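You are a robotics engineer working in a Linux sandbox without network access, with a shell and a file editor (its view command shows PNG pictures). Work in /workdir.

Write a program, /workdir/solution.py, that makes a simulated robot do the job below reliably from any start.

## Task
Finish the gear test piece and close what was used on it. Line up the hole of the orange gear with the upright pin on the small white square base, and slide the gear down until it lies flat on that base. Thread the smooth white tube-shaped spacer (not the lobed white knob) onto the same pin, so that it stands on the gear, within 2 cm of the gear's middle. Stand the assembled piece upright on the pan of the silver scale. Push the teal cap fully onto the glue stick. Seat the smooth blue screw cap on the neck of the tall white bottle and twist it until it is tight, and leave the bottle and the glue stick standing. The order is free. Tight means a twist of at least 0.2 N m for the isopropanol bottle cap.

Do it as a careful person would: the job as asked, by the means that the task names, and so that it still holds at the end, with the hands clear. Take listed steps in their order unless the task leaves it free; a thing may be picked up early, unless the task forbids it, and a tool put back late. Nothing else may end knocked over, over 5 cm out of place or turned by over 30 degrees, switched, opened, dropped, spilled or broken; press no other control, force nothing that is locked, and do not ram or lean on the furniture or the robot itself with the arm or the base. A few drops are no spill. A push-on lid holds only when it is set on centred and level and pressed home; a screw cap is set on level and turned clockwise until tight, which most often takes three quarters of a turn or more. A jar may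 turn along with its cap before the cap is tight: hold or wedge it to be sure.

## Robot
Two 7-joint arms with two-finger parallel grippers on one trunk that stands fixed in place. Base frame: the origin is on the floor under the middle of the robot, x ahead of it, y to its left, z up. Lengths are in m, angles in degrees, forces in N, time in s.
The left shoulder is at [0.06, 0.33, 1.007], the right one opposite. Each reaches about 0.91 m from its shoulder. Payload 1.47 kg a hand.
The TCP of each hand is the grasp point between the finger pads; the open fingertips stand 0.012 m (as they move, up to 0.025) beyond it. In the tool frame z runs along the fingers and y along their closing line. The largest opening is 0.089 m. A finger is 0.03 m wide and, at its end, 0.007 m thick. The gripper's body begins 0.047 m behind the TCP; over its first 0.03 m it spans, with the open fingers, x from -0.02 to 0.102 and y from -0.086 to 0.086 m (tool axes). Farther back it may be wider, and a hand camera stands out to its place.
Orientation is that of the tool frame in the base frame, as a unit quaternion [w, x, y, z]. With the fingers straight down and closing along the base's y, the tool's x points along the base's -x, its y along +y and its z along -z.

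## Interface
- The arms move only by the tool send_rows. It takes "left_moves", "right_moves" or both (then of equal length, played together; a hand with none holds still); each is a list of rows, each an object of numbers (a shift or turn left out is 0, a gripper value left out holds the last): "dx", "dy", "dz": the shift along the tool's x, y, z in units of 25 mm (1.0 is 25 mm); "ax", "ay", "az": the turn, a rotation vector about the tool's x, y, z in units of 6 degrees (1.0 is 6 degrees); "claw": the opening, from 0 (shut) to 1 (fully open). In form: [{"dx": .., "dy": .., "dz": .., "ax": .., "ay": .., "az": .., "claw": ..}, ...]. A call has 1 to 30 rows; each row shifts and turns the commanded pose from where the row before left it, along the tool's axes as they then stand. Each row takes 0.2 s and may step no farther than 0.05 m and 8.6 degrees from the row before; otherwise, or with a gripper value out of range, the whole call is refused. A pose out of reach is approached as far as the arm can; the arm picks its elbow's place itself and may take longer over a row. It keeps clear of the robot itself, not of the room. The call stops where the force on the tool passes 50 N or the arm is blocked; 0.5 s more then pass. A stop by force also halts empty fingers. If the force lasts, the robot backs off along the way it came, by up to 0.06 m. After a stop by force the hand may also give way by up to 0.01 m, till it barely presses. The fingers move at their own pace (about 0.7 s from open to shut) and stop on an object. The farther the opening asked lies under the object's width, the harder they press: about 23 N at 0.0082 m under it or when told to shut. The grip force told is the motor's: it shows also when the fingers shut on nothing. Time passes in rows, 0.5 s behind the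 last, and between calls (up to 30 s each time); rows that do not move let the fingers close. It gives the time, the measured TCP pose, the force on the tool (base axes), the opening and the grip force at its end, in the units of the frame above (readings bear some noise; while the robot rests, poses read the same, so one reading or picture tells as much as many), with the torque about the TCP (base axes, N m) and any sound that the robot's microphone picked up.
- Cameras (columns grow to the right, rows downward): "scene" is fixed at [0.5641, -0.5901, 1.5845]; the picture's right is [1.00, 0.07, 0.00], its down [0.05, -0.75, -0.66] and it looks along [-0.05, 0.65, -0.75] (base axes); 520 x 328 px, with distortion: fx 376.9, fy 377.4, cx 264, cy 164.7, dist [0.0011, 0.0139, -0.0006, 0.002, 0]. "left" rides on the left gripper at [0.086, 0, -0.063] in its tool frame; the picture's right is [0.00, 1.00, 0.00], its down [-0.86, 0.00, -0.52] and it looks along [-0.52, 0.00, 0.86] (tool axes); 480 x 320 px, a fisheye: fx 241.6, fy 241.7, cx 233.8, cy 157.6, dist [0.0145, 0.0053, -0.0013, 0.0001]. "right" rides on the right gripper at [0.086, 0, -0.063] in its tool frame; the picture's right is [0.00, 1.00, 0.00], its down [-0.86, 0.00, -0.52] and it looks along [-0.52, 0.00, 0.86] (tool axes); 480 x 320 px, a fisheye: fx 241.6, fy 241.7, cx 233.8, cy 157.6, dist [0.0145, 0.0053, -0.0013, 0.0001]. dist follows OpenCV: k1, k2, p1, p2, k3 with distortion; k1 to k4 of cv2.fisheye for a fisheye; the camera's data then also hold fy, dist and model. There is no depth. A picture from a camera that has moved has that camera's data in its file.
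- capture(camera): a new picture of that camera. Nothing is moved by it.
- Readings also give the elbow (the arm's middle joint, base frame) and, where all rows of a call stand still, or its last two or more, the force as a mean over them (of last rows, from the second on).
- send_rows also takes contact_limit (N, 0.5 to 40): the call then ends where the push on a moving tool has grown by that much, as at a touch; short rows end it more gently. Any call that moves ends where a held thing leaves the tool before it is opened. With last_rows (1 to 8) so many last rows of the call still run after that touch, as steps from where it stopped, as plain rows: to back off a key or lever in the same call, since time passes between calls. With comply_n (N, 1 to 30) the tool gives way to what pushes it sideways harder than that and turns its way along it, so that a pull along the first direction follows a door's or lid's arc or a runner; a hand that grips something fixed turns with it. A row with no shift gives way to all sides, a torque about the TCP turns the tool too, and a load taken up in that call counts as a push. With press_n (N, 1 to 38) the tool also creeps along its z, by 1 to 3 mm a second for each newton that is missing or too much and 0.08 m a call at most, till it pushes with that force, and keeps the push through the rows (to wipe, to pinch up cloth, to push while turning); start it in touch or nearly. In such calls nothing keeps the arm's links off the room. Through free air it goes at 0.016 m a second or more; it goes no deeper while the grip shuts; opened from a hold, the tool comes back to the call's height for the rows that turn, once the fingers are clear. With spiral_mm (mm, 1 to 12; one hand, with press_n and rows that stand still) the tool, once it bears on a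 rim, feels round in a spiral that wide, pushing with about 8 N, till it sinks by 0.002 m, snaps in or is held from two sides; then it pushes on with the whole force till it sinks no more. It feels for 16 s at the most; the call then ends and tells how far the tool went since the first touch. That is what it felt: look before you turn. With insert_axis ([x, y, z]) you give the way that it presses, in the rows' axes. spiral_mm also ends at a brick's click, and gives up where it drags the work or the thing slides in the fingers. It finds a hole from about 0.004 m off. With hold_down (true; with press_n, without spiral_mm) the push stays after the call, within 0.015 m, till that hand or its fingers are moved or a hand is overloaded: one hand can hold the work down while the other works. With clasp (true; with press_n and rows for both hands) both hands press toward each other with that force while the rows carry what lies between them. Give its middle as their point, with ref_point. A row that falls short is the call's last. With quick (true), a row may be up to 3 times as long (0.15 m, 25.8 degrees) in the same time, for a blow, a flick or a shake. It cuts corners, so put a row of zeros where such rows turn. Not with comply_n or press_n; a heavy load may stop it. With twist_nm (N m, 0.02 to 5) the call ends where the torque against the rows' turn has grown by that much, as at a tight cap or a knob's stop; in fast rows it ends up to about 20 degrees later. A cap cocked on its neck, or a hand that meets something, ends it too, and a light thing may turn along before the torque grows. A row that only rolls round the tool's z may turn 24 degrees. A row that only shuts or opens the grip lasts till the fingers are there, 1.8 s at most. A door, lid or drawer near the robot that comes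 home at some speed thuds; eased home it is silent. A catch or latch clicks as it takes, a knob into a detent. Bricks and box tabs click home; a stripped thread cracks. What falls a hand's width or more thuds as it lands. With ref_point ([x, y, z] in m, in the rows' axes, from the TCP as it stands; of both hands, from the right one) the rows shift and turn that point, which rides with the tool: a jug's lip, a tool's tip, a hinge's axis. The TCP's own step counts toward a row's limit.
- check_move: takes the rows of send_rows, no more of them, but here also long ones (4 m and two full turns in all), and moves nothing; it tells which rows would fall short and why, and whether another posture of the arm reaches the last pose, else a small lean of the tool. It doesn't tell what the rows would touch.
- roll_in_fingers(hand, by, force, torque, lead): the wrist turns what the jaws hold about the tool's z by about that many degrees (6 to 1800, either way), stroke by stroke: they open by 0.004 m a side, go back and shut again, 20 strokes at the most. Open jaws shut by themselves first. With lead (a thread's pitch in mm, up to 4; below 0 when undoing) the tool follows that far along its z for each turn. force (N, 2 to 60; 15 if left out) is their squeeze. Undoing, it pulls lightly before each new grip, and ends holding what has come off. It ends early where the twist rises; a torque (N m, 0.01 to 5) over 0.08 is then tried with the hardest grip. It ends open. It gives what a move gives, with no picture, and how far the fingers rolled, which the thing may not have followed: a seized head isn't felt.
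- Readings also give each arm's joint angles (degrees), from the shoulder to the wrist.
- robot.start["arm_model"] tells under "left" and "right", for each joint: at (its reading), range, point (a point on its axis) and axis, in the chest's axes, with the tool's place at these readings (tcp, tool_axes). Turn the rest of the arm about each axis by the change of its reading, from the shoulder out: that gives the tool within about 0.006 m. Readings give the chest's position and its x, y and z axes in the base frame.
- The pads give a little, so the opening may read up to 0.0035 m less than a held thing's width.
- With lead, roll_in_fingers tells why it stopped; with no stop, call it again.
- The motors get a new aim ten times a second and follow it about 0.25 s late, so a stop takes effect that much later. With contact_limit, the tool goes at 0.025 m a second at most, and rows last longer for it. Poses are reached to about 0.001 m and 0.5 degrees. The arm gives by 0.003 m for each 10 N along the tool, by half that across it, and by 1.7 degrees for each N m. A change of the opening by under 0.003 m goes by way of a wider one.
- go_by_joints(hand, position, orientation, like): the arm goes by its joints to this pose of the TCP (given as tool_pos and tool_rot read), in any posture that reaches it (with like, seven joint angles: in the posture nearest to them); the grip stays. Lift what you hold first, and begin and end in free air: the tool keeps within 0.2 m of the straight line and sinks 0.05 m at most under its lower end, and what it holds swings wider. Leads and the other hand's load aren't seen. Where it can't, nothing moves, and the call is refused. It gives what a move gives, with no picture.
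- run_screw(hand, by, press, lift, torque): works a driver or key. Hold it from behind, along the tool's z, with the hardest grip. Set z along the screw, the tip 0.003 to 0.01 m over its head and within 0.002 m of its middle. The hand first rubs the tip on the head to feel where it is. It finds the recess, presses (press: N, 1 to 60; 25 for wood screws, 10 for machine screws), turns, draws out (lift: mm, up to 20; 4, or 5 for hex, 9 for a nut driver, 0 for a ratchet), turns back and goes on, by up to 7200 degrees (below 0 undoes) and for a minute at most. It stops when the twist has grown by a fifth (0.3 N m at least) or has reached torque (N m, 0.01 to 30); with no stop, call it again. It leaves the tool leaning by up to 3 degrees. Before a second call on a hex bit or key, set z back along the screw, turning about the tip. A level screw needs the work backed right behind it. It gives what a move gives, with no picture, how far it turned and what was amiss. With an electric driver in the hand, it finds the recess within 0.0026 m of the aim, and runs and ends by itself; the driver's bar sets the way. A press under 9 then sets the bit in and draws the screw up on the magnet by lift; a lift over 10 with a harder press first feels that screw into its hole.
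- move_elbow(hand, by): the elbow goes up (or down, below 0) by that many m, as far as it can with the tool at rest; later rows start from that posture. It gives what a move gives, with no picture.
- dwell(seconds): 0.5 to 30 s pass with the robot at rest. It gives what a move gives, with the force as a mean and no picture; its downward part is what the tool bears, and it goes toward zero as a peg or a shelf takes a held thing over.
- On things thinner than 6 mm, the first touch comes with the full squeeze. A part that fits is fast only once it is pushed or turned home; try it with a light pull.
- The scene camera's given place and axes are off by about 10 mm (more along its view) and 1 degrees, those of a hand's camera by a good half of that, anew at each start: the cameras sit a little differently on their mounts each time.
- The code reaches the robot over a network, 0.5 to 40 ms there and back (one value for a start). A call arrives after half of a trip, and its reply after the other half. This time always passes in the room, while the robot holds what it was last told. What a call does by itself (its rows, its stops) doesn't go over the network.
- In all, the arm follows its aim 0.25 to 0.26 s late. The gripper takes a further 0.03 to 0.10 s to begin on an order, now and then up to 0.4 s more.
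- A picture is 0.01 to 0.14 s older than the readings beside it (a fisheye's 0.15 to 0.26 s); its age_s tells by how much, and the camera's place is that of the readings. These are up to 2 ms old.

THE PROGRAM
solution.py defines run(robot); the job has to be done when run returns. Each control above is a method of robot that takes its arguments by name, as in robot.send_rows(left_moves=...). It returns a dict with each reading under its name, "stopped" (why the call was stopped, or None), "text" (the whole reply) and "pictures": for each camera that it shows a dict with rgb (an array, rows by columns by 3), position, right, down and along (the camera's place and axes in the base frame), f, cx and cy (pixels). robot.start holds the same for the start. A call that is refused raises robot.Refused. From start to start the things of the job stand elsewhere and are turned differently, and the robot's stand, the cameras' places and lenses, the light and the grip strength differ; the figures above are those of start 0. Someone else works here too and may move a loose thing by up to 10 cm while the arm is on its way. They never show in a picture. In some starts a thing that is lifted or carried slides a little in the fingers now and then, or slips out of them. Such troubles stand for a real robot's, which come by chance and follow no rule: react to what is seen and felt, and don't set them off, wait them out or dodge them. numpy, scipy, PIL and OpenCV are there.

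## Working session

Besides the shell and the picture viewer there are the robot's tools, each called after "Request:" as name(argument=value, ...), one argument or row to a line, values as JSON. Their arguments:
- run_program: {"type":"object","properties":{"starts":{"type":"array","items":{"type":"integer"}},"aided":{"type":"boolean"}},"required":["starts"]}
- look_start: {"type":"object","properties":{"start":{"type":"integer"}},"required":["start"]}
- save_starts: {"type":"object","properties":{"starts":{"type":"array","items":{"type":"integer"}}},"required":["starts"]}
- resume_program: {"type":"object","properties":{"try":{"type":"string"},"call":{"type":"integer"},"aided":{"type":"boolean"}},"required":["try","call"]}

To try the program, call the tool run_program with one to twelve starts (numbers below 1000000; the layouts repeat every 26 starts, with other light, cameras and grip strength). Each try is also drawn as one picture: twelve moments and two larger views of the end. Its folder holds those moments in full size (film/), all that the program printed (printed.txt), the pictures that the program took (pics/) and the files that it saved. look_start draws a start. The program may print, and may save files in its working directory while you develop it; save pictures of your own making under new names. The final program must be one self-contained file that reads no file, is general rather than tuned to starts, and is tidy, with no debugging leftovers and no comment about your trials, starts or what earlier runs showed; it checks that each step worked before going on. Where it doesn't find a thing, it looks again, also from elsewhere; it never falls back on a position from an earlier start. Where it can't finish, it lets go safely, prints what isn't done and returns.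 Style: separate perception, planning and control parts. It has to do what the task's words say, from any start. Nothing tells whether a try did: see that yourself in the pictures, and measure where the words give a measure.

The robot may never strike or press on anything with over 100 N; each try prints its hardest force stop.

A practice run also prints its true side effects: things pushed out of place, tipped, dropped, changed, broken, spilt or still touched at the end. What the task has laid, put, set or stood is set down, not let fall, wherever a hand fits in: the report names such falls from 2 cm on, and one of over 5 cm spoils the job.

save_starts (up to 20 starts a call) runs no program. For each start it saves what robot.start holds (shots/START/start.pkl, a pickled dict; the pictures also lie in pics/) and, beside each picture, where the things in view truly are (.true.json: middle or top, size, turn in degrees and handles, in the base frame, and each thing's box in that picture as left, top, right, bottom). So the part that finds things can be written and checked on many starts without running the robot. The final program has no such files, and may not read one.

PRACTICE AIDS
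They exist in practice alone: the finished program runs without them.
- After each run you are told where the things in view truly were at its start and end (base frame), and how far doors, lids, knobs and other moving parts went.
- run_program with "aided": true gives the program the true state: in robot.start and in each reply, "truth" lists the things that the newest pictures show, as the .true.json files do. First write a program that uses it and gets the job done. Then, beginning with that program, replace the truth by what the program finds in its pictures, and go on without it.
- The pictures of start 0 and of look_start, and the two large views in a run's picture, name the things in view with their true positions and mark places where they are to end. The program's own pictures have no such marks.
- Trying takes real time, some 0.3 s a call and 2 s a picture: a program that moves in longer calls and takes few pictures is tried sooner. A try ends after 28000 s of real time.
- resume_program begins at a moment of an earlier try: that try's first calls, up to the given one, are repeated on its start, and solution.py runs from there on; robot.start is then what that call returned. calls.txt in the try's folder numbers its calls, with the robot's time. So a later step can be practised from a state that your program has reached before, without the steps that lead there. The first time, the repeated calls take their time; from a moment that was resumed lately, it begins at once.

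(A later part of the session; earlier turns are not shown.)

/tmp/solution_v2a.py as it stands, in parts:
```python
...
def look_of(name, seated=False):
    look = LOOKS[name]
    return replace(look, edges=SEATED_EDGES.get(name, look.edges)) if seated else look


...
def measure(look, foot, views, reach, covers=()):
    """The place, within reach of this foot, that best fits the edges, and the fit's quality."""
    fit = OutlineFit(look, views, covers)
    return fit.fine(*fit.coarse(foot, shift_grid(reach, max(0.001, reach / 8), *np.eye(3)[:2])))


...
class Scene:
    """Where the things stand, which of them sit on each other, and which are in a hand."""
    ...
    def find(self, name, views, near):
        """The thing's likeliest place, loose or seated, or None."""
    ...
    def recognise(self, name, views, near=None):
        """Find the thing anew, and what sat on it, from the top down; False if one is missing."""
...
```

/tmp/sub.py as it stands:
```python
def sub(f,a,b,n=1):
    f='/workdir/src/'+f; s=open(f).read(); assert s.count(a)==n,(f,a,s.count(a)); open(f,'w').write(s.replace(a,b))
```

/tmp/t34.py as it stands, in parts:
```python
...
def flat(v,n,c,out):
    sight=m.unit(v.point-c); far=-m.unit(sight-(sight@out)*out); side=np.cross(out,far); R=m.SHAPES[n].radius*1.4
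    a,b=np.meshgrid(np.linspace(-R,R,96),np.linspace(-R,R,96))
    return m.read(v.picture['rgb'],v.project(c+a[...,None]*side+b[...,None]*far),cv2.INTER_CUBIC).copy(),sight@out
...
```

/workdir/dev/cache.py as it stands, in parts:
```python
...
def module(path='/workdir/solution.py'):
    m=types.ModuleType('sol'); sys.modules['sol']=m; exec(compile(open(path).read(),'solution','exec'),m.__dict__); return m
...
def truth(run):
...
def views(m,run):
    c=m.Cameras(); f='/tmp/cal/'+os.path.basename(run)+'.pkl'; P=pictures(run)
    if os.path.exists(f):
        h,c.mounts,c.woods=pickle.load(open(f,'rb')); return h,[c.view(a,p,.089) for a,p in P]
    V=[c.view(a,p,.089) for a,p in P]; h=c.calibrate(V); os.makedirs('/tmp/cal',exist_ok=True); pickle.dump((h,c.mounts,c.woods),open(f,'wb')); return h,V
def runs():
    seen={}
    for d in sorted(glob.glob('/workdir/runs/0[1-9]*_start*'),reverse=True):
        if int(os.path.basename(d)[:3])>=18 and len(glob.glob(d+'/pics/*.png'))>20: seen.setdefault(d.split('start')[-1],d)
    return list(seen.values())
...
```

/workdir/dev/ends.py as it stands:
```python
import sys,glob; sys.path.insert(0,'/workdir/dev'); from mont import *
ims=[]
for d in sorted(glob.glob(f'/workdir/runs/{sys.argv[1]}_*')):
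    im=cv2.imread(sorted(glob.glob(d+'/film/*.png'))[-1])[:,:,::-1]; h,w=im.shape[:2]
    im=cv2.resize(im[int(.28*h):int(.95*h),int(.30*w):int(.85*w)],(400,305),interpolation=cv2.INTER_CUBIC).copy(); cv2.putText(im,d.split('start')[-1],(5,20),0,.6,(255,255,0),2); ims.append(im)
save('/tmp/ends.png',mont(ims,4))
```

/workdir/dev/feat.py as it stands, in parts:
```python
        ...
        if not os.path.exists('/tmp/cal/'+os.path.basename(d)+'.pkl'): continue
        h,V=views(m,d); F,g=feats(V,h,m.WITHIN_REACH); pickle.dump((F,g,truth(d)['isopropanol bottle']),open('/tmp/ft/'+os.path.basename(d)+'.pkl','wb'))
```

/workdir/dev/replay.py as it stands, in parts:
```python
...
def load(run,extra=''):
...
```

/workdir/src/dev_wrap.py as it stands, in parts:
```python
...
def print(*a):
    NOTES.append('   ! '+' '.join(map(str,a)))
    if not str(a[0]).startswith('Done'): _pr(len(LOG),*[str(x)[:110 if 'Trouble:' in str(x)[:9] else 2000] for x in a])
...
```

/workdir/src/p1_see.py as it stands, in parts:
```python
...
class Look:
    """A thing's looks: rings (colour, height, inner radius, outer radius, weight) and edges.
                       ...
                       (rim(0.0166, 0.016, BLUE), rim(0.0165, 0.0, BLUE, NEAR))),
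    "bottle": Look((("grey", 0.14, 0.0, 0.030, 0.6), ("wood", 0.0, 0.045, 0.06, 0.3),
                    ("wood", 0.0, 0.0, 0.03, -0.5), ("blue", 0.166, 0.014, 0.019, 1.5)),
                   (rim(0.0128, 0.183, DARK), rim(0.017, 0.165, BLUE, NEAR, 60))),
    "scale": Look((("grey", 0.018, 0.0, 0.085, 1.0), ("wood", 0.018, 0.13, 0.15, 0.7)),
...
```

```bash
cd /workdir; sed -n 1,120p src/p1_see.py
```

```text
# --------------------------------------------------------------------------------------
# Perception: camera calibration, a search by colour, and outlines fitted to edges
# --------------------------------------------------------------------------------------

CAMERA_IN_TOOL = np.array([0.0862, 0.0, -0.063])
CAMERA_AXES = Rotation.from_euler("YZ", [-31.14, 90.0], degrees=True).as_matrix()
WORK_AREA = ((0.2, 1.0), (-0.6, 0.75))
WITHIN_REACH = ((0.24, 0.74), (-0.55, 0.65))
SEARCH_RADIUS = 0.2
MAP_CELL, TEXTURE_CELL = 0.0025, 0.00125
DEPTH_DOUBT, CROSS_DOUBT = 0.0027, 0.0007
FAIR_FIT, GOOD_FIT, ASKEW_FIT = 0.33, 0.5, 0.6

# A cap's open end is patchier than this, seen from the side and from above.
OPEN_FROM_SIDE, OPEN_FROM_ABOVE = 0.08, 0.14

# Other round white things pass for the spacer unless more is asked of it.
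LEAST_FIT = {"spacer": 0.72}

# Mixes of red, green and blue that are high on things of these colours.
LIGHT, DARK = (0.1, 0.3, 0.6), (-0.4, -0.3, -0.3)
ORANGE, BLUE, TEAL = (0.9, 0.4, -0.8), (-0.8, 0.0, 0.8), (-0.9, 0.9, 0.0)

# An outline shows where the camera sees one of its faces: the wall's outer or inner side
# (1 or -1), or the upper or lower end (1 or -1).
ALL_ROUND, NEAR, FAR, UPPER_HOLE, LOWER_HOLE = (1, 1), (1, -1), (-1, 0), (0, 1), (0, -1)


def camera_axes(picture):
    return Rotation.from_matrix(np.array([picture[key] for key in ("right", "down", "along")]).T
                                ).as_matrix()


def tool_frame_of(picture):
    """The TCP and the tool's axes that go with a hand camera's picture."""
    axes = camera_axes(picture) @ CAMERA_AXES.T
    return np.array(picture["position"]) - axes @ CAMERA_IN_TOOL, axes


def ramp(values, start, end):
    return np.clip((values - start) / (end - start), 0.0, 1.0)


def area_around(point, reach):
    return [(middle - reach, middle + reach) for middle in point[:2]]


def level_grid(cell, height, area=WORK_AREA):
    x, y = np.meshgrid(*(np.arange(low, high, cell) for low, high in area), indexing="ij")
    return np.stack([x, y, np.full_like(x, height)], -1).astype(np.float32)


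def read(image, pixels, interpolation=cv2.INTER_LINEAR):
    """An image's values at a table of pixel positions; zero outside the image."""
    return cv2.remap(image, pixels.astype(np.float32), None, interpolation)


class View:
    """A hand camera's picture with the camera's corrected pose."""

    def __init__(self, hand, picture, opening):
        self.hand, self.picture = hand, picture
        self.tool_point, self.tool_axes = tool_frame_of(picture)
        self.given_point, self.given_axes = np.array(picture["position"]), camera_axes(picture)
        self.point, self.axes = self.given_point, self.given_axes
        self.colour = cv2.GaussianBlur(picture["rgb"].astype(np.float32), (0, 0), 0.6)
        self.wood = np.zeros(3)
        self.opening = opening

    def correct(self, mount):
        """Apply the shift and turn by which the camera really sits on its mount."""
        self.point = self.given_point + self.given_axes @ mount[:3]
        self.axes = self.given_axes @ Rotation.from_rotvec(mount[3:]).as_matrix()

    def project(self, points):
        local = (points - self.point) @ self.axes
        aside = np.hypot(local[..., 0], local[..., 1])
        angle = np.minimum(np.arctan2(aside, local[..., 2]), 1.6)
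        lens = self.picture
        stretch = angle * np.polyval([*lens["dist"][3::-1], 1.0], angle ** 2) / (aside + 1e-9)
        bent = local[..., :2] * stretch[..., None]
        return bent * [lens["f"], lens["fy"]] + [lens["cx"], lens["cy"]]

    def without(self, mask, solids):
        """The mask with the pictures of these convex solids cut out."""
        mask = mask.copy()
        for corners in solids:
            hull = cv2.convexHull(np.round(self.project(corners)).astype(np.int32))
            cv2.fillConvexPoly(mask, hull, 0)
            cv2.polylines(mask, [hull], True, 0, 4)
        return mask

    @cached_property
    def open_pixels(self):
        """1 where the picture shows the room, 0 at its border and on the hand itself."""
        rows, columns = np.indices(self.colour.shape[:2])
        lens, jaw = self.picture, self.opening / 2
        mask = np.hypot(columns - lens["cx"], rows - lens["cy"]) < 255
        mask &= (rows > 3) & (rows < 0.92 * len(rows))
        mask &= (columns > 3) & (columns < columns.max() - 3)
        boxes = [((-0.016, 0.016), (jaw, jaw + 0.013), (-0.03, fingertip_length(self.opening))),
                 ((-0.018, 0.018), (jaw, jaw + 0.045), (-0.06, -0.035))]
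        solids = [self.tool_point + np.array(list(product(*box))) * [1, side, 1] @ self.tool_axes.T
                  for box in boxes for side in (1, -1)]
        return self.without(mask.astype(np.uint8), solids)

    @cached_property
    def tones(self):
        """Blueness, greenness and brightness, on a log scale that takes out the shading."""
        red, green, blue = np.moveaxis(np.log(self.colour + 4.0), -1, 0)
        return np.stack([blue - red, green - (red + blue) / 2, (red + green + blue) / 3], -1)

    @cached_property
    def classes(self):
        """How well each pixel fits each colour, judged against the bench's wood."""
        blue, green, bright = np.moveaxis(self.tones - self.wood, -1, 0)
        grey = ramp(blue, 0.35, 0.6) * ramp(blue, 1.2, 1.0) * ramp(np.abs(green), 0.2, 0.1)
        wood = ramp(blue, -0.4, -0.28) * ramp(blue, 0.5, 0.35) * ramp(np.abs(green), 0.14, 0.08)
        warmth = self.colour @ ORANGE
        classes = {
```

```bash
cd /workdir; sed -n 518,760p src/p1_see.py; ls /tmp/ft | wc -l
```

```text
def with_closed_top(askew, views):
    """A lying cap with its closed end counted as its top."""
    top, bottom = (patchiness(askew.name, askew.middle, heading(askew.yaw + turn), views)
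                   for turn in (0.0, 180.0))
    return replace(askew, yaw=askew.yaw + 180.0) if top > bottom else askew


class Cameras:
    """What has been learnt of the hand cameras; it turns their pictures into views."""

    def __init__(self):
        self.mounts = {hand: np.zeros(6) for hand in HANDS}
        self.woods = {hand: np.zeros(3) for hand in HANDS}

    def view(self, hand, picture, opening):
        view = View(hand, picture, opening)
        view.correct(self.mounts[hand])
        view.wood = self.woods[hand]
        return view

    def calibrate(self, views):
        """Learn the mounts and the wood's colour from views of the bench; returns its height."""
        height, self.mounts = calibrate(views)
        for hand in HANDS:
            own = [view for view in views if view.hand == hand]
            tones = np.concatenate([view.tones[view.open_pixels > 0] for view in own])
            self.woods[hand] = np.median(tones[(tones[:, 0] < -0.45) & (tones[:, 2] > 3.5)], axis=0)
            for view in own:
                view.wood = self.woods[hand]
        return height


class Scene:
    """Where the things stand, which of them sit on each other, and which are in a hand."""

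    def __init__(self, height):
        self.height = height
        self.bench = None
        self.places = {}
        self.carried = set()
        self.confirmed = {}
        self.refuted = {name: [] for name in SHAPES}

    def top(self, name):
        return self.places[name].foot[2] + SHAPES[name].height

    def middle(self, name):
        return self.places[name].foot + UP * SHAPES[name].height / 2

    def beside(self, name, points):
        """How far the points lie outside the thing's footprint."""
        place = self.places[name]
        if name not in RECTANGLES:
            return level_distance(points, place.foot) - SHAPES[name].radius
        local = (points - place.foot) @ yaw_turn(place.yaw)
        return np.max(np.abs(local[..., :2]) - np.array(RECTANGLES[name]) / 2, axis=-1)

    def distance(self, name, points):
        """How far the points lie from the thing; the pin counts as wide as the spacer."""
        foot, beside = self.places[name].foot, self.beside(name, points)
        above = points[..., 2] - self.top(name)
        if name != "axle":
            return np.maximum(beside, above)
        return np.minimum(np.maximum(beside, points[..., 2] - foot[2] - BASE_HEIGHT),
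                          np.maximum(level_distance(points, foot) - SHAPES["spacer"].radius, above))

    def away_from_scale(self, point):
        """The level direction in which the point lies from the scale's rim."""
        turn = yaw_turn(self.places["scale"].yaw)
        local = ((point - self.places["scale"].foot) @ turn)[:2]
        half = np.array(SCALE_SIDES) / 2 - SCALE_CORNER
        return turn[:, :2] @ unit(local - np.clip(local, -half, half))

    def ground(self, point):
        """The point of the bench, or of the scale's pan, that lies under this one."""
        on_pan = "scale" in self.places and self.beside("scale", point) < 0
        return np.array([*point[:2], self.top("scale") if on_pan else self.height])

    def seat(self, part):
        carrier, height = SEATS[part]
        return self.places[carrier].foot + UP * height

    def seated(self, part):
        return (part in SEATS and part in self.places and SEATS[part][0] in self.places
                and np.linalg.norm(self.places[part].foot - self.seat(part)) < 0.005)

    def pile(self, name):
        """The thing with all that it sits on or carries, from the bottom up."""
        bottom = SEATS[name][0] if self.seated(name) else name
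        return [bottom] + [part for part in SEATS if SEATS[part][0] == bottom and self.seated(part)]

    def move(self, name, place):
        """Note where a thing has been put or seen from close by; its pile goes with it."""
        shift = place.foot - self.places[name].foot
        for other in self.pile(name):
            self.confirmed[other] = self.places[other].foot + shift
            self.places[other] = replace(self.places[other], foot=self.confirmed[other])
        self.places[name] = place

    def covers(self, name):
        """Solids that hide some of the thing from above."""
        pile = self.pile(name)
        return [solid(part, self.places[part].foot) for part in pile[pile.index(name) + 1:]]

    def locate(self, name, view, covers=()):
        """The thing's place in a view, near where it is thought to be, and the fit's quality."""
        return measure(look_of(name, self.seated(name)), self.places[name].foot, [view], 0.008,
                       [*self.covers(name), *covers])

    def credit(self, name, foot):
        """A find counts less where the thing does not belong or a closer look has shown nothing."""
        doubts = sum(level_distance(foot, refuted) < 0.007 for refuted in self.refuted[name])
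        if self.bench and name != "scale" and self.bench.clutter_distance(foot) == 0:
            doubts += 1
        if name not in (*PIECE, "scale") and self.ground(foot)[2] > self.height:
            doubts += 1
        return 0.4 ** doubts

    def grounds(self, name, near):
        """The (height, area) of each ground on which to seek it, anywhere or near a point."""
        if name == "scale":
            return [(self.height, WORK_AREA)]
        anywhere = near is None
        grounds = [(self.height, WITHIN_REACH if anywhere else area_around(near, SEARCH_RADIUS))]
        if "scale" in self.places and (anywhere or self.beside("scale", near) < SEARCH_RADIUS / 2):
            grounds.append((self.top("scale"), area_around(self.places["scale"].foot, 0.11)))
        return grounds

    def find(self, name, views, near):
        """The thing's likeliest place, loose or seated, or None."""
        lifts = [0.0, SEATS[name][1]] if name in SEATS else [0.0]
        best = (0.1, None)
        for (ground, area), lift in product(self.grounds(name, near), lifts):
            for score, foot in colour_candidates(LOOKS[name], views, ground + lift, area):
                if name != "scale" and abs(self.ground(foot)[2] - ground) > 0.001:
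                    continue
                score = min(score, 1.0) * self.credit(name, foot)
                if score > max(best[0], 0.2):
                    place, quality = measure(look_of(name, lift > 0), foot, views,
                                             0.015 if name == "scale" else 0.005)
                    if quality > LEAST_FIT.get(name, GOOD_FIT) and score * quality > best[0]:
                        best = (score * quality, place)
                if best[0] > 0.7:
                    return best[1]
        return best[1]

    def find_askew(self, name, views, near, attitudes):
        """The part in one of these attitudes, each a lean and a height of its middle, or None."""
        bench, area = self.grounds(name, near)[0]
        shifts, best = shift_grid(0.008, 0.002, *np.eye(3)[:2]), (ASKEW_FIT, None)
        for lean, height in attitudes:
            look = askew_look(name, lean)
            fit = OutlineFit(look, views)
            for score, middle in colour_candidates(look, views, bench + height, area, 5):
                if min(score, 0.7) * self.credit(name, middle) < 0.3:
                    continue
                place, quality = fit.fine(*fit.coarse(middle, shifts), free_height=True)
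                if quality > best[0] and len(list(fit.samples(place.foot, place.yaw))) > 1:
                    best = (quality, Askew(name, place.foot, place.yaw, lean))
        return with_closed_top(best[1], views) if best[1] and name in CAPS else best[1]

    def is_upside_down(self, name, view):
        return (name in CAPS and not self.seated(name)
                and patchiness(name, self.middle(name), UP, [view]) > OPEN_FROM_ABOVE)

    def recognise(self, name, views, near=None):
        """Find the thing anew, and what sat on it, from the top down; False if one is missing."""
        pile, found = self.pile(name), {}
        for sought in reversed(pile[pile.index(name):]):
            found[sought] = place = self.find(sought, views, near)
            if place is None:
                return False
            ground = self.ground(place.foot)
            if sought in SEATS and place.foot[2] > ground[2] + 0.003:
                carrier = SEATS[sought][0]
                if sought == "spacer":
                    seat, covers = ground + UP * BASE_HEIGHT, [solid(sought, place.foot)]
                    found["gear"], quality = measure(look_of("gear", seated=True), seat, views,
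                                                     0.002, covers)
                    if quality < FAIR_FIT:
                        return False
                covers = [solid(part, place.foot) for part, place in found.items()]
                beneath, _ = measure(look_of(carrier), ground, views, 0.002, covers)
                found[carrier] = Place(ground, beneath.yaw)
                break
        self.places.update(found)
        return True


170
```

```bash
cd /workdir/dev; cat > fit_b.py <<'E'
import glob,pickle,numpy as np
from scipy import ndimage
R=[('grey',.14,0,.03),('grey',.07,0,.03),('grey',.14,.045,.06),('wood',0,.045,.06),('wood',0,0,.03),('wood',.07,0,.03),('blue',.166,.014,.019),('blue',.166,.024,.032),('blue',.166,0,.008),('grey',.183,0,.012),('wood',.166,0,.02),('wood',.183,.03,.045),('blue',.14,0,.03),('blue',0,0,.03)]
D=[]
for f in sorted(glob.glob('/tmp/ft/*.pkl')):
    F,g,t=pickle.load(open(f,'rb')); d=np.hypot(*(g-t[:2]).transpose(2,0,1)); D.append((f.split('/')[-1][:-4],F.astype(np.float32),d,g))
def ev(w,show=0):
    out=[]
    for n,F,d,g in D:
        s=F@np.array(w,np.float32)
        i=np.argmax(np.where(d<.012,s,-9)); tr=s.flat[i]; j=np.argmax(np.where(d>.03,s,-9)); pk=(s==ndimage.maximum_filter(s,9))&(d>.012)
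        out.append((tr-s.flat[j],tr,s.flat[j],d.flat[i],(s[pk]>tr).sum(),n,g.reshape(-1,2)[j].round(2)))
    out.sort(key=lambda o:o[0]); a=np.array([o[:5] for o in out])
    print(np.round(w,2)); print('margin pct',np.percentile(a[:,0],[0,2,10,50]).round(2),'true',np.percentile(a[:,1],[0,2,10,50,100]).round(2),'false',np.percentile(a[:,2],[50,90,100]).round(2),'err mm',np.percentile(a[:,3]*1e3,[50,90,100]).round(1),'rank',np.bincount(a[:,4].astype(int)))
    for o in out[:show]: print('  ',np.round(o[:5],3),o[5],o[6])
if __name__=='__main__':
    T=np.array([F.reshape(-1,14)[np.argmin(d)] for n,F,d,g in D])
    for r,c in zip(R,T.T): print(r,np.percentile(c,[0,5,50,95,100]).round(2))
    ev([.6,0,0,.3,-.5,0,1.5,0,0,0,0,0,0,0],6)
E
OMP_NUM_THREADS=1 python fit_b.py
```

```text
('grey', 0.14, 0, 0.03) [0.93 0.95 0.97 0.99 1.  ]
('grey', 0.07, 0, 0.03) [0.8  0.87 0.92 0.95 0.96]
('grey', 0.14, 0.045, 0.06) [0.15 0.18 0.29 0.42 0.48]
('wood', 0, 0.045, 0.06) [0.46 0.51 0.67 0.77 0.79]
('wood', 0, 0, 0.03) [0.   0.   0.01 0.11 0.22]
('wood', 0.07, 0, 0.03) [0.   0.   0.   0.01 0.05]
('blue', 0.166, 0.014, 0.019) [0.01 0.02 0.07 0.15 0.22]
('blue', 0.166, 0.024, 0.032) [0.   0.   0.   0.1  0.17]
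('blue', 0.166, 0, 0.008) [0. 0. 0. 0. 0.]
('grey', 0.183, 0, 0.012) [0.9  0.98 1.   1.   1.  ]
('wood', 0.166, 0, 0.02) [0.   0.   0.01 0.02 0.03]
('wood', 0.183, 0.03, 0.045) [0.27 0.34 0.48 0.63 0.66]
('blue', 0.14, 0, 0.03) [0.   0.01 0.02 0.04 0.05]
('blue', 0, 0, 0.03) [0.   0.   0.01 0.02 0.03]
[ 0.6  0.   0.   0.3 -0.5  0.   1.5  0.   0.   0.   0.   0.   0.   0. ]
margin pct [-0.36 -0.12 -0.03  0.07] true [0.73 0.74 0.8  0.88 1.1 ] false [0.81 0.92 1.16] err mm [ 1.4  2.5 10. ] rank [129  31   8   0   1   1]
   [-3.630e-01  7.950e-01  1.158e+00  1.000e-03  2.000e+00] 045_start2027 [0.74 0.52]
   [-0.149  0.836  0.985  0.002  1.   ] 045_start2033 [0.74 0.52]
   [-0.132  0.782  0.914  0.001  1.   ] 033_start2016 [ 0.67 -0.28]
   [-1.24e-01  8.39e-01  9.63e-01  1.00e-03  2.00e+00] 033_start2017 [0.74 0.52]
   [-1.23e-01  7.35e-01  8.58e-01  3.00e-03  5.00e+00] 018_start129 [0.74 0.52]
   [-0.114  0.827  0.941  0.001  1.   ] 033_start2022 [ 0.59 -0.41]
```

```bash
cd /workdir/dev; cat > fit_b2.py <<'E'
from fit_b import *
from scipy.optimize import linprog
w=np.array([.6,0,0,.3,-.5,0,1.5,0,0,0,0,0,0,0.])
def train(idx,w0):
    P=np.array([F.reshape(-1,14)[np.argmin(d)] for n,F,d,g in D]); N=[[] for _ in D]; w=w0.copy()
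    from scipy.optimize import minimize
    for it in range(6):
        for k,(n,F,d,g) in enumerate(D):
            s=F@w.astype(np.float32); pk=(s==ndimage.maximum_filter(s,9))&(d>.012); o=np.argsort(-s[pk])[:4]; N[k]+=list(F[pk][o])
        X=np.concatenate([P[k]-np.array(N[k]) for k in range(len(D))])[:,idx]
        r=minimize(lambda v:np.mean(np.maximum(0,.4-X@v)**2)*30+.02*np.abs(v).sum()+.02*v@v+5*(np.median(P[:,idx]@v)-1.05)**2,w[idx],method='Powell'); w=np.zeros(14); w[idx]=r.x
    return w
for idx in ([0,1,2,3,4,5,6,7,8,9,10,11,12,13],[0,1,2,6,7],[0,1,2,6,12],[0,2,6,9,11],[0,1,2,9]):
    ev(train(idx,w),2)
E
time OMP_NUM_THREADS=1 python fit_b2.py
```

```text
[ 0.53  0.01 -0.69  0.35 -0.19 -0.24  0.    0.    0.    0.46 -0.21  0.1
  0.    0.  ]
margin pct [0.26 0.28 0.35 0.47] true [0.83 0.89 0.95 1.06 1.18] false [0.59 0.63 0.69] err mm [2.2 4.  6. ] rank [170]
   [0.258 0.891 0.633 0.004 0.   ] 033_start2017 [ 0.6  -0.09]
   [0.261 0.828 0.567 0.003 0.   ] 033_start2016 [ 0.65 -0.1 ]
[ 1.31  0.16 -1.23  0.    0.    0.    0.14 -0.1   0.    0.    0.    0.
  0.    0.  ]
margin pct [0.21 0.23 0.29 0.41] true [0.85 0.89 0.94 1.07 1.24] false [0.65 0.7  0.75] err mm [2.5 6.  7.6] rank [170]
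   [0.211 0.852 0.641 0.005 0.   ] 033_start2016 [ 0.64 -0.1 ]
   [0.221 0.862 0.642 0.005 0.   ] 041_start1132 [ 0.64 -0.1 ]
[ 1.31  0.15 -1.23  0.    0.    0.    0.14  0.    0.    0.    0.    0.
  0.    0.  ]
margin pct [0.2  0.23 0.29 0.41] true [0.85 0.89 0.93 1.07 1.24] false [0.65 0.7  0.74] err mm [2.5 6.  7.6] rank [170]
   [0.205 0.849 0.645 0.005 0.   ] 033_start2016 [ 0.64 -0.1 ]
   [0.216 0.86  0.644 0.005 0.   ] 041_start1132 [ 0.64 -0.1 ]
[ 1.09  0.   -1.14  0.    0.    0.    0.    0.    0.    0.31  0.    0.06
  0.    0.  ]
margin pct [0.21 0.23 0.3  0.41] true [0.87 0.91 0.95 1.07 1.24] false [0.66 0.7  0.74] err mm [2.8 5.5 7.6] rank [170]
   [0.214 0.887 0.673 0.003 0.   ] 041_start1136 [ 0.67 -0.12]
   [0.225 0.901 0.677 0.001 0.   ] 033_start2024 [ 0.24 -0.01]
[ 0.89  0.18 -1.14  0.    0.    0.    0.    0.    0.    0.37  0.    0.
  0.    0.  ]
margin pct [0.2  0.23 0.3  0.42] true [0.86 0.9  0.94 1.07 1.23] false [0.65 0.69 0.72] err mm [3.  5.5 7.6] rank [170]
   [0.203 0.877 0.674 0.005 0.   ] 041_start1132 [ 0.64 -0.1 ]
   [0.205 0.888 0.684 0.004 0.   ] 033_start2024 [ 0.24 -0.01]
real	0m17.195s
user	0m15.997s
sys	0m1.168s
```

```bash
cd /workdir/dev; cat > /tmp/e.py <<'E'
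import sys; sys.path.insert(0,'/workdir/dev')
from fit_b import *
ev([.6,0,-.7,.3,0,-.3,0,0,0,.4,0,0,0,0],1)
ev([.6,0,-.7,.3,-.3,0,0,0,0,.4,0,0,0,0],1)
ev([.6,0,-.7,.3,-.3,0,.6,-.6,0,.4,0,0,0,0],1)
ev([1,0,-.7,.3,-.3,0,1,-1,0,0,0,0,0,0],1)
ev([1,0,-.7,.3,-.5,0,0,0,0,0,0,0,0,0],1)
ev([1,0,-.7,.3,-.5,0,0.5,0,0,0,0,0,0,0],1)
E
OMP_NUM_THREADS=1 python /tmp/e.py; cd /workdir; grep -n "def measure" -A16 src/p1_see.py; grep -n "def colour_map" -A16 src/p1_see.py; grep -n "def search" -A45 src/p4_job.py src/p3_ctrl.py | cut -d- -f3- | head -90
```

```text
[ 0.6  0.  -0.7  0.3  0.  -0.3  0.   0.   0.   0.4  0.   0.   0.   0. ]
margin pct [0.18 0.23 0.3  0.37] true [0.79 0.85 0.89 0.98 1.09] false [0.61 0.65 0.69] err mm [2.2 4.5 7.6] rank [170]
   [0.182 0.827 0.645 0.005 0.   ] 041_start1132 [ 0.64 -0.1 ]
[ 0.6  0.  -0.7  0.3 -0.3  0.   0.   0.   0.   0.4  0.   0.   0.   0. ]
margin pct [0.13 0.21 0.27 0.42] true [0.75 0.82 0.87 0.98 1.09] false [0.56 0.61 0.63] err mm [2.2 3.7 6. ] rank [170]
   [0.133 0.753 0.621 0.003 0.   ] 033_start2016 [0.55 0.11]
[ 0.6  0.  -0.7  0.3 -0.3  0.   0.6 -0.6  0.   0.4  0.   0.   0.   0. ]
margin pct [0.17 0.24 0.3  0.44] true [0.79 0.85 0.9  1.   1.13] false [0.57 0.61 0.67] err mm [1.4 2.2 6. ] rank [170]
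   [0.167 0.788 0.621 0.001 0.   ] 033_start2016 [0.55 0.11]
[ 1.   0.  -0.7  0.3 -0.3  0.   1.  -1.   0.   0.   0.   0.   0.   0. ]
margin pct [0.24 0.26 0.31 0.42] true [0.82 0.86 0.92 1.01 1.17] false [0.58 0.62 0.72] err mm [1.4 2.1 7.1] rank [170]
   [0.237 0.846 0.609 0.003 0.   ] 028_start1028 [ 0.67 -0.1 ]
[ 1.   0.  -0.7  0.3 -0.5  0.   0.   0.   0.   0.   0.   0.   0.   0. ]
margin pct [0.19 0.21 0.27 0.41] true [0.74 0.79 0.85 0.96 1.07] false [0.54 0.61 0.63] err mm [2.1 3.7 4.6] rank [170]
   [0.186 0.796 0.61  0.003 0.   ] 033_start2017 [ 0.61 -0.09]
[ 1.   0.  -0.7  0.3 -0.5  0.   0.5  0.   0.   0.   0.   0.   0.   0. ]
margin pct [0.22 0.23 0.28 0.43] true [0.77 0.82 0.88 1.   1.11] false [0.56 0.61 0.63] err mm [1.5 2.5 3.6] rank [170]
   [0.218 0.833 0.615 0.001 0.   ] 033_start2017 [ 0.61 -0.09]
472:def measure(look, foot, views, reach, covers=()):
473-    """The place, within reach of this foot, that best fits the edges, and the fit's quality."""
474-    fit = OutlineFit(look, views, covers)
475-    return fit.fine(*fit.coarse(foot, shift_grid(reach, max(0.001, reach / 8), *np.eye(3)[:2])))
476-
477-
478:def measure_load(load, view):
479-    """The load as it sits in the fingers now; a slide along the line of sight shows least well.
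480-
481-    The jaws centre a load, so an offset seen across them is the camera's own error. It is
482-    kept, as the camera makes the same error with the carrier.
483-    """
484-    fit = OutlineFit(HELD_LOOKS.get(load.name, LOOKS[load.name]), [view])
485-    expected = view.tool_point + view.tool_axes @ load.foot
486-    sight = unit(expected + UP * SHAPES[load.name].height / 2 - view.point)
487-    shifts = shift_grid(0.0182, 0.0007, view.tool_axes[:, 2])
488-    shifts = (shifts[:, None] + shift_grid(0.0045, 0.0015, view.tool_axes[:, 0])).reshape(-1, 3)
489-    place, quality = fit.fine(*fit.coarse(expected, shifts), free_height=True)
490-    if quality < FAIR_FIT:
491-        return load
492-    seen = (place.foot - view.tool_point) @ view.tool_axes
493-    if load.seen is None:
494-        across = np.clip(seen, -0.001, 0.001) * [0, 1, 0]
203:def colour_map(views, colour, grid):
204-    """How much each cell of a level grid looks like the colour, over all views that show it."""
205-    total, weight = 0.0, 1e-3
206-    for view in views:
207-        pixels = view.project(grid)
208-        shown = read(view.open_pixels, pixels, cv2.INTER_NEAREST) * view.steepness(grid) ** 4
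209-        total, weight = total + shown * read(view.classes[colour], pixels), weight + shown
210-    return (total / weight).astype(np.float32)
211-
212-
213-class Bench:
214-    """The bench top: its outline and where clutter lies on it."""
215-
216-    def __init__(self, scene, views):
217-        self.grid = level_grid(MAP_CELL, scene.height)
218-        wood = (cv2.blur(colour_map(views, "wood", self.grid), (3, 3)) > 0.4).astype(np.uint8)
219-        patches, _ = ndimage.label(cv2.morphologyEx(wood, cv2.MORPH_OPEN, np.ones((7, 7))))
src/p4_job.py:68:    def search(self, name):
        """Look for the thing from three sides of its last place, and then all over the bench."""
        self.doubtful.add(name)
        if not (name in self.scene.places and self.search_nearby(name)):
            self.unload()
            for hand in HANDS:
                self.park(hand)
            views = self.tour(0.02)
            if not self.scene.recognise(name, views):
                self.search_askew(name, views)
                raise Trouble(f"the {name} is nowhere to be seen")
        self.doubtful -= set(self.scene.pile(name))

src/p4_job.py:81:    def search_nearby(self, name):
        foot, views = self.scene.confirmed.get(name, self.scene.places[name].foot), []
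        hand = max(nearest_first(foot), key=lambda hand: bool(self.loads[hand]))
        self.park(other_hand(hand))
        height = max(self.scene.height + 0.18, self.scene.top(name) + 0.09)
        for pose in search_poses(hand, np.array([*foot[:2], height])):
            self.travel(hand, self.planner.lifted_clear(pose, self.loads[hand]))
            views.append(self.view(hand))
            if len(views) > 1 and self.scene.recognise(name, views, foot):
                return True
        self.search_askew(name, views, foot)
        return False

src/p4_job.py:94:    def search_askew(self, name, views, near=None):
        """If the views show that the top of the thing's pile is askew, begin to put that right."""
        part = self.scene.pile(name)[-1]
        pinned = part in PINNED_ATTITUDES and self.scene.seated(part)
        attitudes = (PINNED_ATTITUDES if pinned else LOOSE_ATTITUDES).get(part, ())
        askew = self.scene.find_askew(part, views, near, attitudes)
        if askew and pinned:
            self.draw_from_scale(askew.middle)
        elif askew:
            self.stand_up(askew)

    # ---- moving ----

    def nearest_hands(self, name):
        foot = self.scene.places[name].foot
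        return sorted(HANDS, key=lambda hand: level_distance(self.arms.pose(hand).point, foot))

    def holding(self, hand):
        return self.arms.holds(hand, self.loads[hand].width)

    def go(self, hand, route):
        """Follow the waypoints, more slowly with a load, and see that the load is still held."""
        load = self.loads[hand]
        self.arms.move({hand: route}, CARRY_STEP if load else FREE_STEP)
        if load and not self.holding(hand):
            raise Trouble(f"the {load.name} slipped from the fingers")

    def travel(self, hand, goal):
        load = self.loads[hand]
        level = goal.point[2] if load else self.scene.height + 0.135
        self.go(hand, self.planner.route(hand, self.arms.pose(hand), goal, self.arms.opening(hand),
                                         load, level))

    def park(self, hand):
        if np.linalg.norm(self.arms.pose(hand).point - parking_pose(hand).point) > 0.02:
            self.travel(hand, parking_pose(hand))

    def rise(self, hand, height):
        pose = self.arms.pose(hand)
        if pose.point[2] < height:
            self.arms.play({hand: self.arms.rows(hand, [pose.at_height(height)], CARRY_STEP)})

    def untangle(self):
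        """Take an arm that is in an awkward posture high over the bench and out of it."""
        for hand in filter(self.arms.is_tangled, HANDS):
            self.rise(hand, parking_pose(hand).point[2])
```

```bash
cd /workdir; python - <<'E'
import sys; sys.path.insert(0,'/tmp')
from sub import sub
sub('p1_see.py','''    "bottle": Look((("grey", 0.14, 0.0, 0.030, 0.6), ("wood", 0.0, 0.045, 0.06, 0.3),
                    ("wood", 0.0, 0.0, 0.03, -0.5), ("blue", 0.166, 0.014, 0.019, 1.5)),
''','''    "bottle": Look((("grey", 0.14, 0.0, 0.030, 1.0), ("grey", 0.14, 0.045, 0.06, -0.7),
                    ("wood", 0.0, 0.045, 0.06, 0.3), ("wood", 0.0, 0.0, 0.03, -0.5),
                    ("blue", 0.166, 0.014, 0.019, 0.6)),
''')
E
dev/build.sh final; cat dev/n.py | head -30; grep -l "bottle" runs/0[2-4]*/printed.txt | wc -l;  grep -h "bottle" runs/0[2-4]*/printed.txt | grep -v "^Done" | cut -c1-90 | sed 's/[0-9.]\+/N/g' | sort | uniq -c | sort -rn | head -20; grep -n "def search_poses" -A14 src/p2_plan.py
```

```text
1978 ../solution.py
import sys,re,glob
run=glob.glob(f'/workdir/runs/*{sys.argv[1]}')[-1]; a,b=int(sys.argv[2]),int(sys.argv[3]); cur=0; W=int(sys.argv[4]) if len(sys.argv)>4 else 170
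for l in open(run+'/notes.txt'):
    m=re.match(r'(\d+) (\S+) (\S+) (.*)',l)
    if m: cur=int(m[1])
    if a<=cur<=b:
        if m:
            if m[2]=='capture' or 'settle' in m[3]: continue
            l=f"{cur} {'/'.join(m[3].split('/')[3:]).replace('/travel/go/move','~').replace('bring_over_carrier','boc')} {m[4]}".replace('stopped in row','STOP').replace("{'contact_limit': 4.0}",'')
        print(l.rstrip()[:W])
76
     25 N Trouble: the bottle cap had to be stood up
     18 N askew bottle cap None ([N, -N, N], N, -N)
     12 Trouble: the bottle is nowhere to be seen
     12 N Trouble: the bottle cap is not where it should be
     11 N Not done: the cap tight on the bottle
      9 N askew bottle cap (array([ N, -N,  N]), N, N) ([N, -N, N], N
      9 N Trouble: the bottle cap is nowhere to be seen
      7 N askew bottle cap (array([ N, -N,  N]), N, N) ([N, -N, N], N,
      4 N measure bottle cap N q N [ N -N  N] [N N]
      4 N DROP bottle cap N [ N -N] {'centre': [N, -N, N], 'size': [N, N
      3 N askew bottle cap (array([ N, -N,  N]), N, N) ([N, -N, N], N, 
      3 N DROP bottle cap [N N] N
      3 N DROP bottle cap [-N -N] N
      3 N DROP bottle cap [ N -N] N
      2 N measure bottle cap N q N [ N -N  N] [ N -N]
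      2 N measure bottle cap N q N [ N -N  N ] [N N]
      2 N askew bottle cap (array([N, -N, N]), N, N) ([N, -N, N], N, -
      2 N Trouble: there is no room to put the bottle down
      2 N Trouble: the bottle cap does not go onto the bottle
      2 N DROP bottle cap [-N  N] N
147:def search_poses(hand, point):
148-    """Poses that look from three sides at the bench under this point, as near as is in reach."""
149-    inward = unit((SHOULDERS[hand] - point) * [1, 1, 0])
150-    for turn in (180.0, 100.0, 260.0):
151-        yaw = azimuth(hand, point) + turn
152-        pose = Pose(point - 0.05 * heading(yaw), yaw)
153-        nearer = (pose.shifted(shift * inward) for shift in np.arange(0.0, 0.5, 0.02))
154-        yield next((pose for pose in nearer if reaches(hand, pose, 0.02)), parking_pose(hand))
155-
156-
157-def nearest_first(point):
158-    return sorted(HANDS, key=lambda hand: level_distance(point, SHOULDERS[hand]))
159-
160-
161-class Planner:
```

```bash
cd /workdir/dev; sed -n 1,66p ../src/p4_job.py; cat > find_all.py <<'E'
from cache import *
m=module()
N={'bottle':'isopropanol bottle'}
name=sys.argv[2] if len(sys.argv)>2 else 'bottle'
res=[]
for d in runs()[int(sys.argv[1])::2]:
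    if not os.path.exists('/tmp/cal/'+os.path.basename(d)+'.pkl'): continue
    h,V=views(m,d); S=m.Scene(h); S.recognise('scale',V); t=truth(d)[N[name]]
    p=S.find(name,V,None)
    e=np.hypot(*(p.foot-t)[:2])*1e3 if p else 999
    q=m.measure(m.look_of(name),p.foot,V,.002)[1] if p else 0
    res.append((e,q))
    if e>4: print(os.path.basename(d),e,q,flush=True)
res=np.array(res); print(len(res),np.percentile(res[:,0],[50,90,100]).round(1),np.percentile(res[:,1],[0,10,50]).round(2))
E
(OMP_NUM_THREADS=1 python find_all.py 0 & OMP_NUM_THREADS=1 python find_all.py 1; wait)
```

```text
# --------------------------------------------------------------------------------------
# Skills: looking for things, going to them, picking them up and putting them down
# --------------------------------------------------------------------------------------

FREE_STEP, CARRY_STEP = 0.035, 0.018

# A move that is to end at a touch aims this far beyond it.
OVERSHOOT = 0.01

# The fingers are asked to stop wider than the gear, so that a base that slips from them
# does not leave them closed on the parts above it.
BASE_GRIP = 0.0555


class Skills:
    def __init__(self, robot):
        self.start = robot.start
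        self.arms = Arms(robot)
        self.cameras = Cameras()
        self.scene = self.planner = None
        self.loads = dict.fromkeys(HANDS)
        self.doubtful = set(SHAPES)

    # ---- looking ----

    def view(self, hand):
        return self.cameras.view(hand, self.arms.picture(hand), self.arms.opening(hand))

    def tour(self, ahead):
        views = []
        for poses in zip(*(survey_poses(hand, ahead) for hand in HANDS)):
            self.arms.move({hand: [pose] for hand, pose in zip(HANDS, poses)})
            views += [self.view(hand) for hand in HANDS]
        return views

    def survey(self):
        """Calibrate the cameras and find all things, with a second round for any not found."""
        views = [self.cameras.view(hand, self.start["pictures"][hand], FULL_OPENING)
                 for hand in HANDS]
        views += self.tour(0.0)
        scene = Scene(self.cameras.calibrate(views))
        names = sorted(SHAPES, key=lambda name: name != "scale")
        missing = [name for name in names if not scene.recognise(name, views)]
        if missing:
            views += self.tour(-0.06)
            missing = [name for name in missing if not scene.recognise(name, views)]
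        scene.bench = Bench(scene, views)
        self.scene, self.planner, self.doubtful = scene, Planner(scene), set(missing)

    def observe(self, hand, name):
        """Measure the thing from where the hand is; returns the view, or None if it has gone."""
        view, load = self.view(hand), self.loads[hand]
        covers = [solid(load.name, load.place_at(self.arms.pose(hand)).foot)] if load else []
        place, quality = self.scene.locate(name, view, covers)
        if quality < GOOD_FIT:
            return None
        self.scene.move(name, place)
        return view

    def expect(self, hand, name, tolerance=0.004):
        """See that the thing stands where it is thought to."""
        place, quality = self.scene.locate(name, self.view(hand))
        astray = level_distance(place.foot, self.scene.places[name].foot)
        if quality < FAIR_FIT or astray > tolerance:
            self.doubtful.add(name)
            raise Trouble(f"the {name} is not where it should be")
Still running in the background as job /tmp/bash_jobs.1000/abe91310d213 (pid 10981).
```

```bash
cd /workdir; cat /tmp/bash_jobs.1000/abe91310d213/stdout | tail -5; OMP_NUM_THREADS=1 python dev/ends.py 045; python -c "
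from PIL import Image; print(Image.open('/tmp/ends.png').size)"
```

```text
        place, quality = self.scene.locate(name, self.view(hand))
        astray = level_distance(place.foot, self.scene.places[name].foot)
        if quality < FAIR_FIT or astray > tolerance:
            self.doubtful.add(name)
            raise Trouble(f"the {name} is not where it should be")
(1600, 915)
```

View /tmp/ends.png

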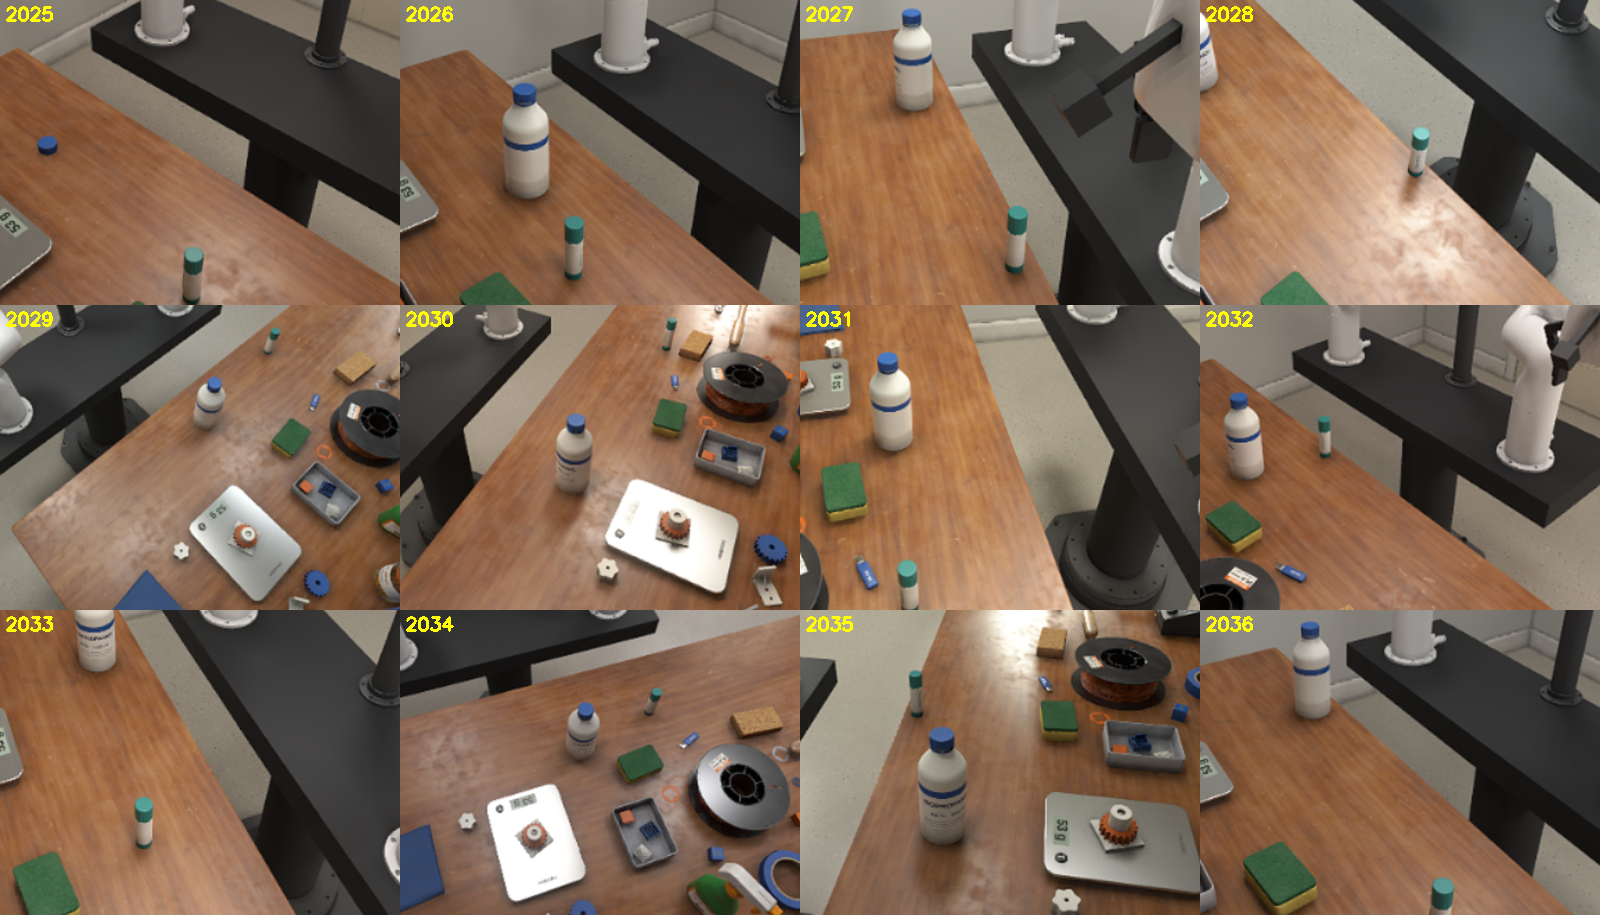

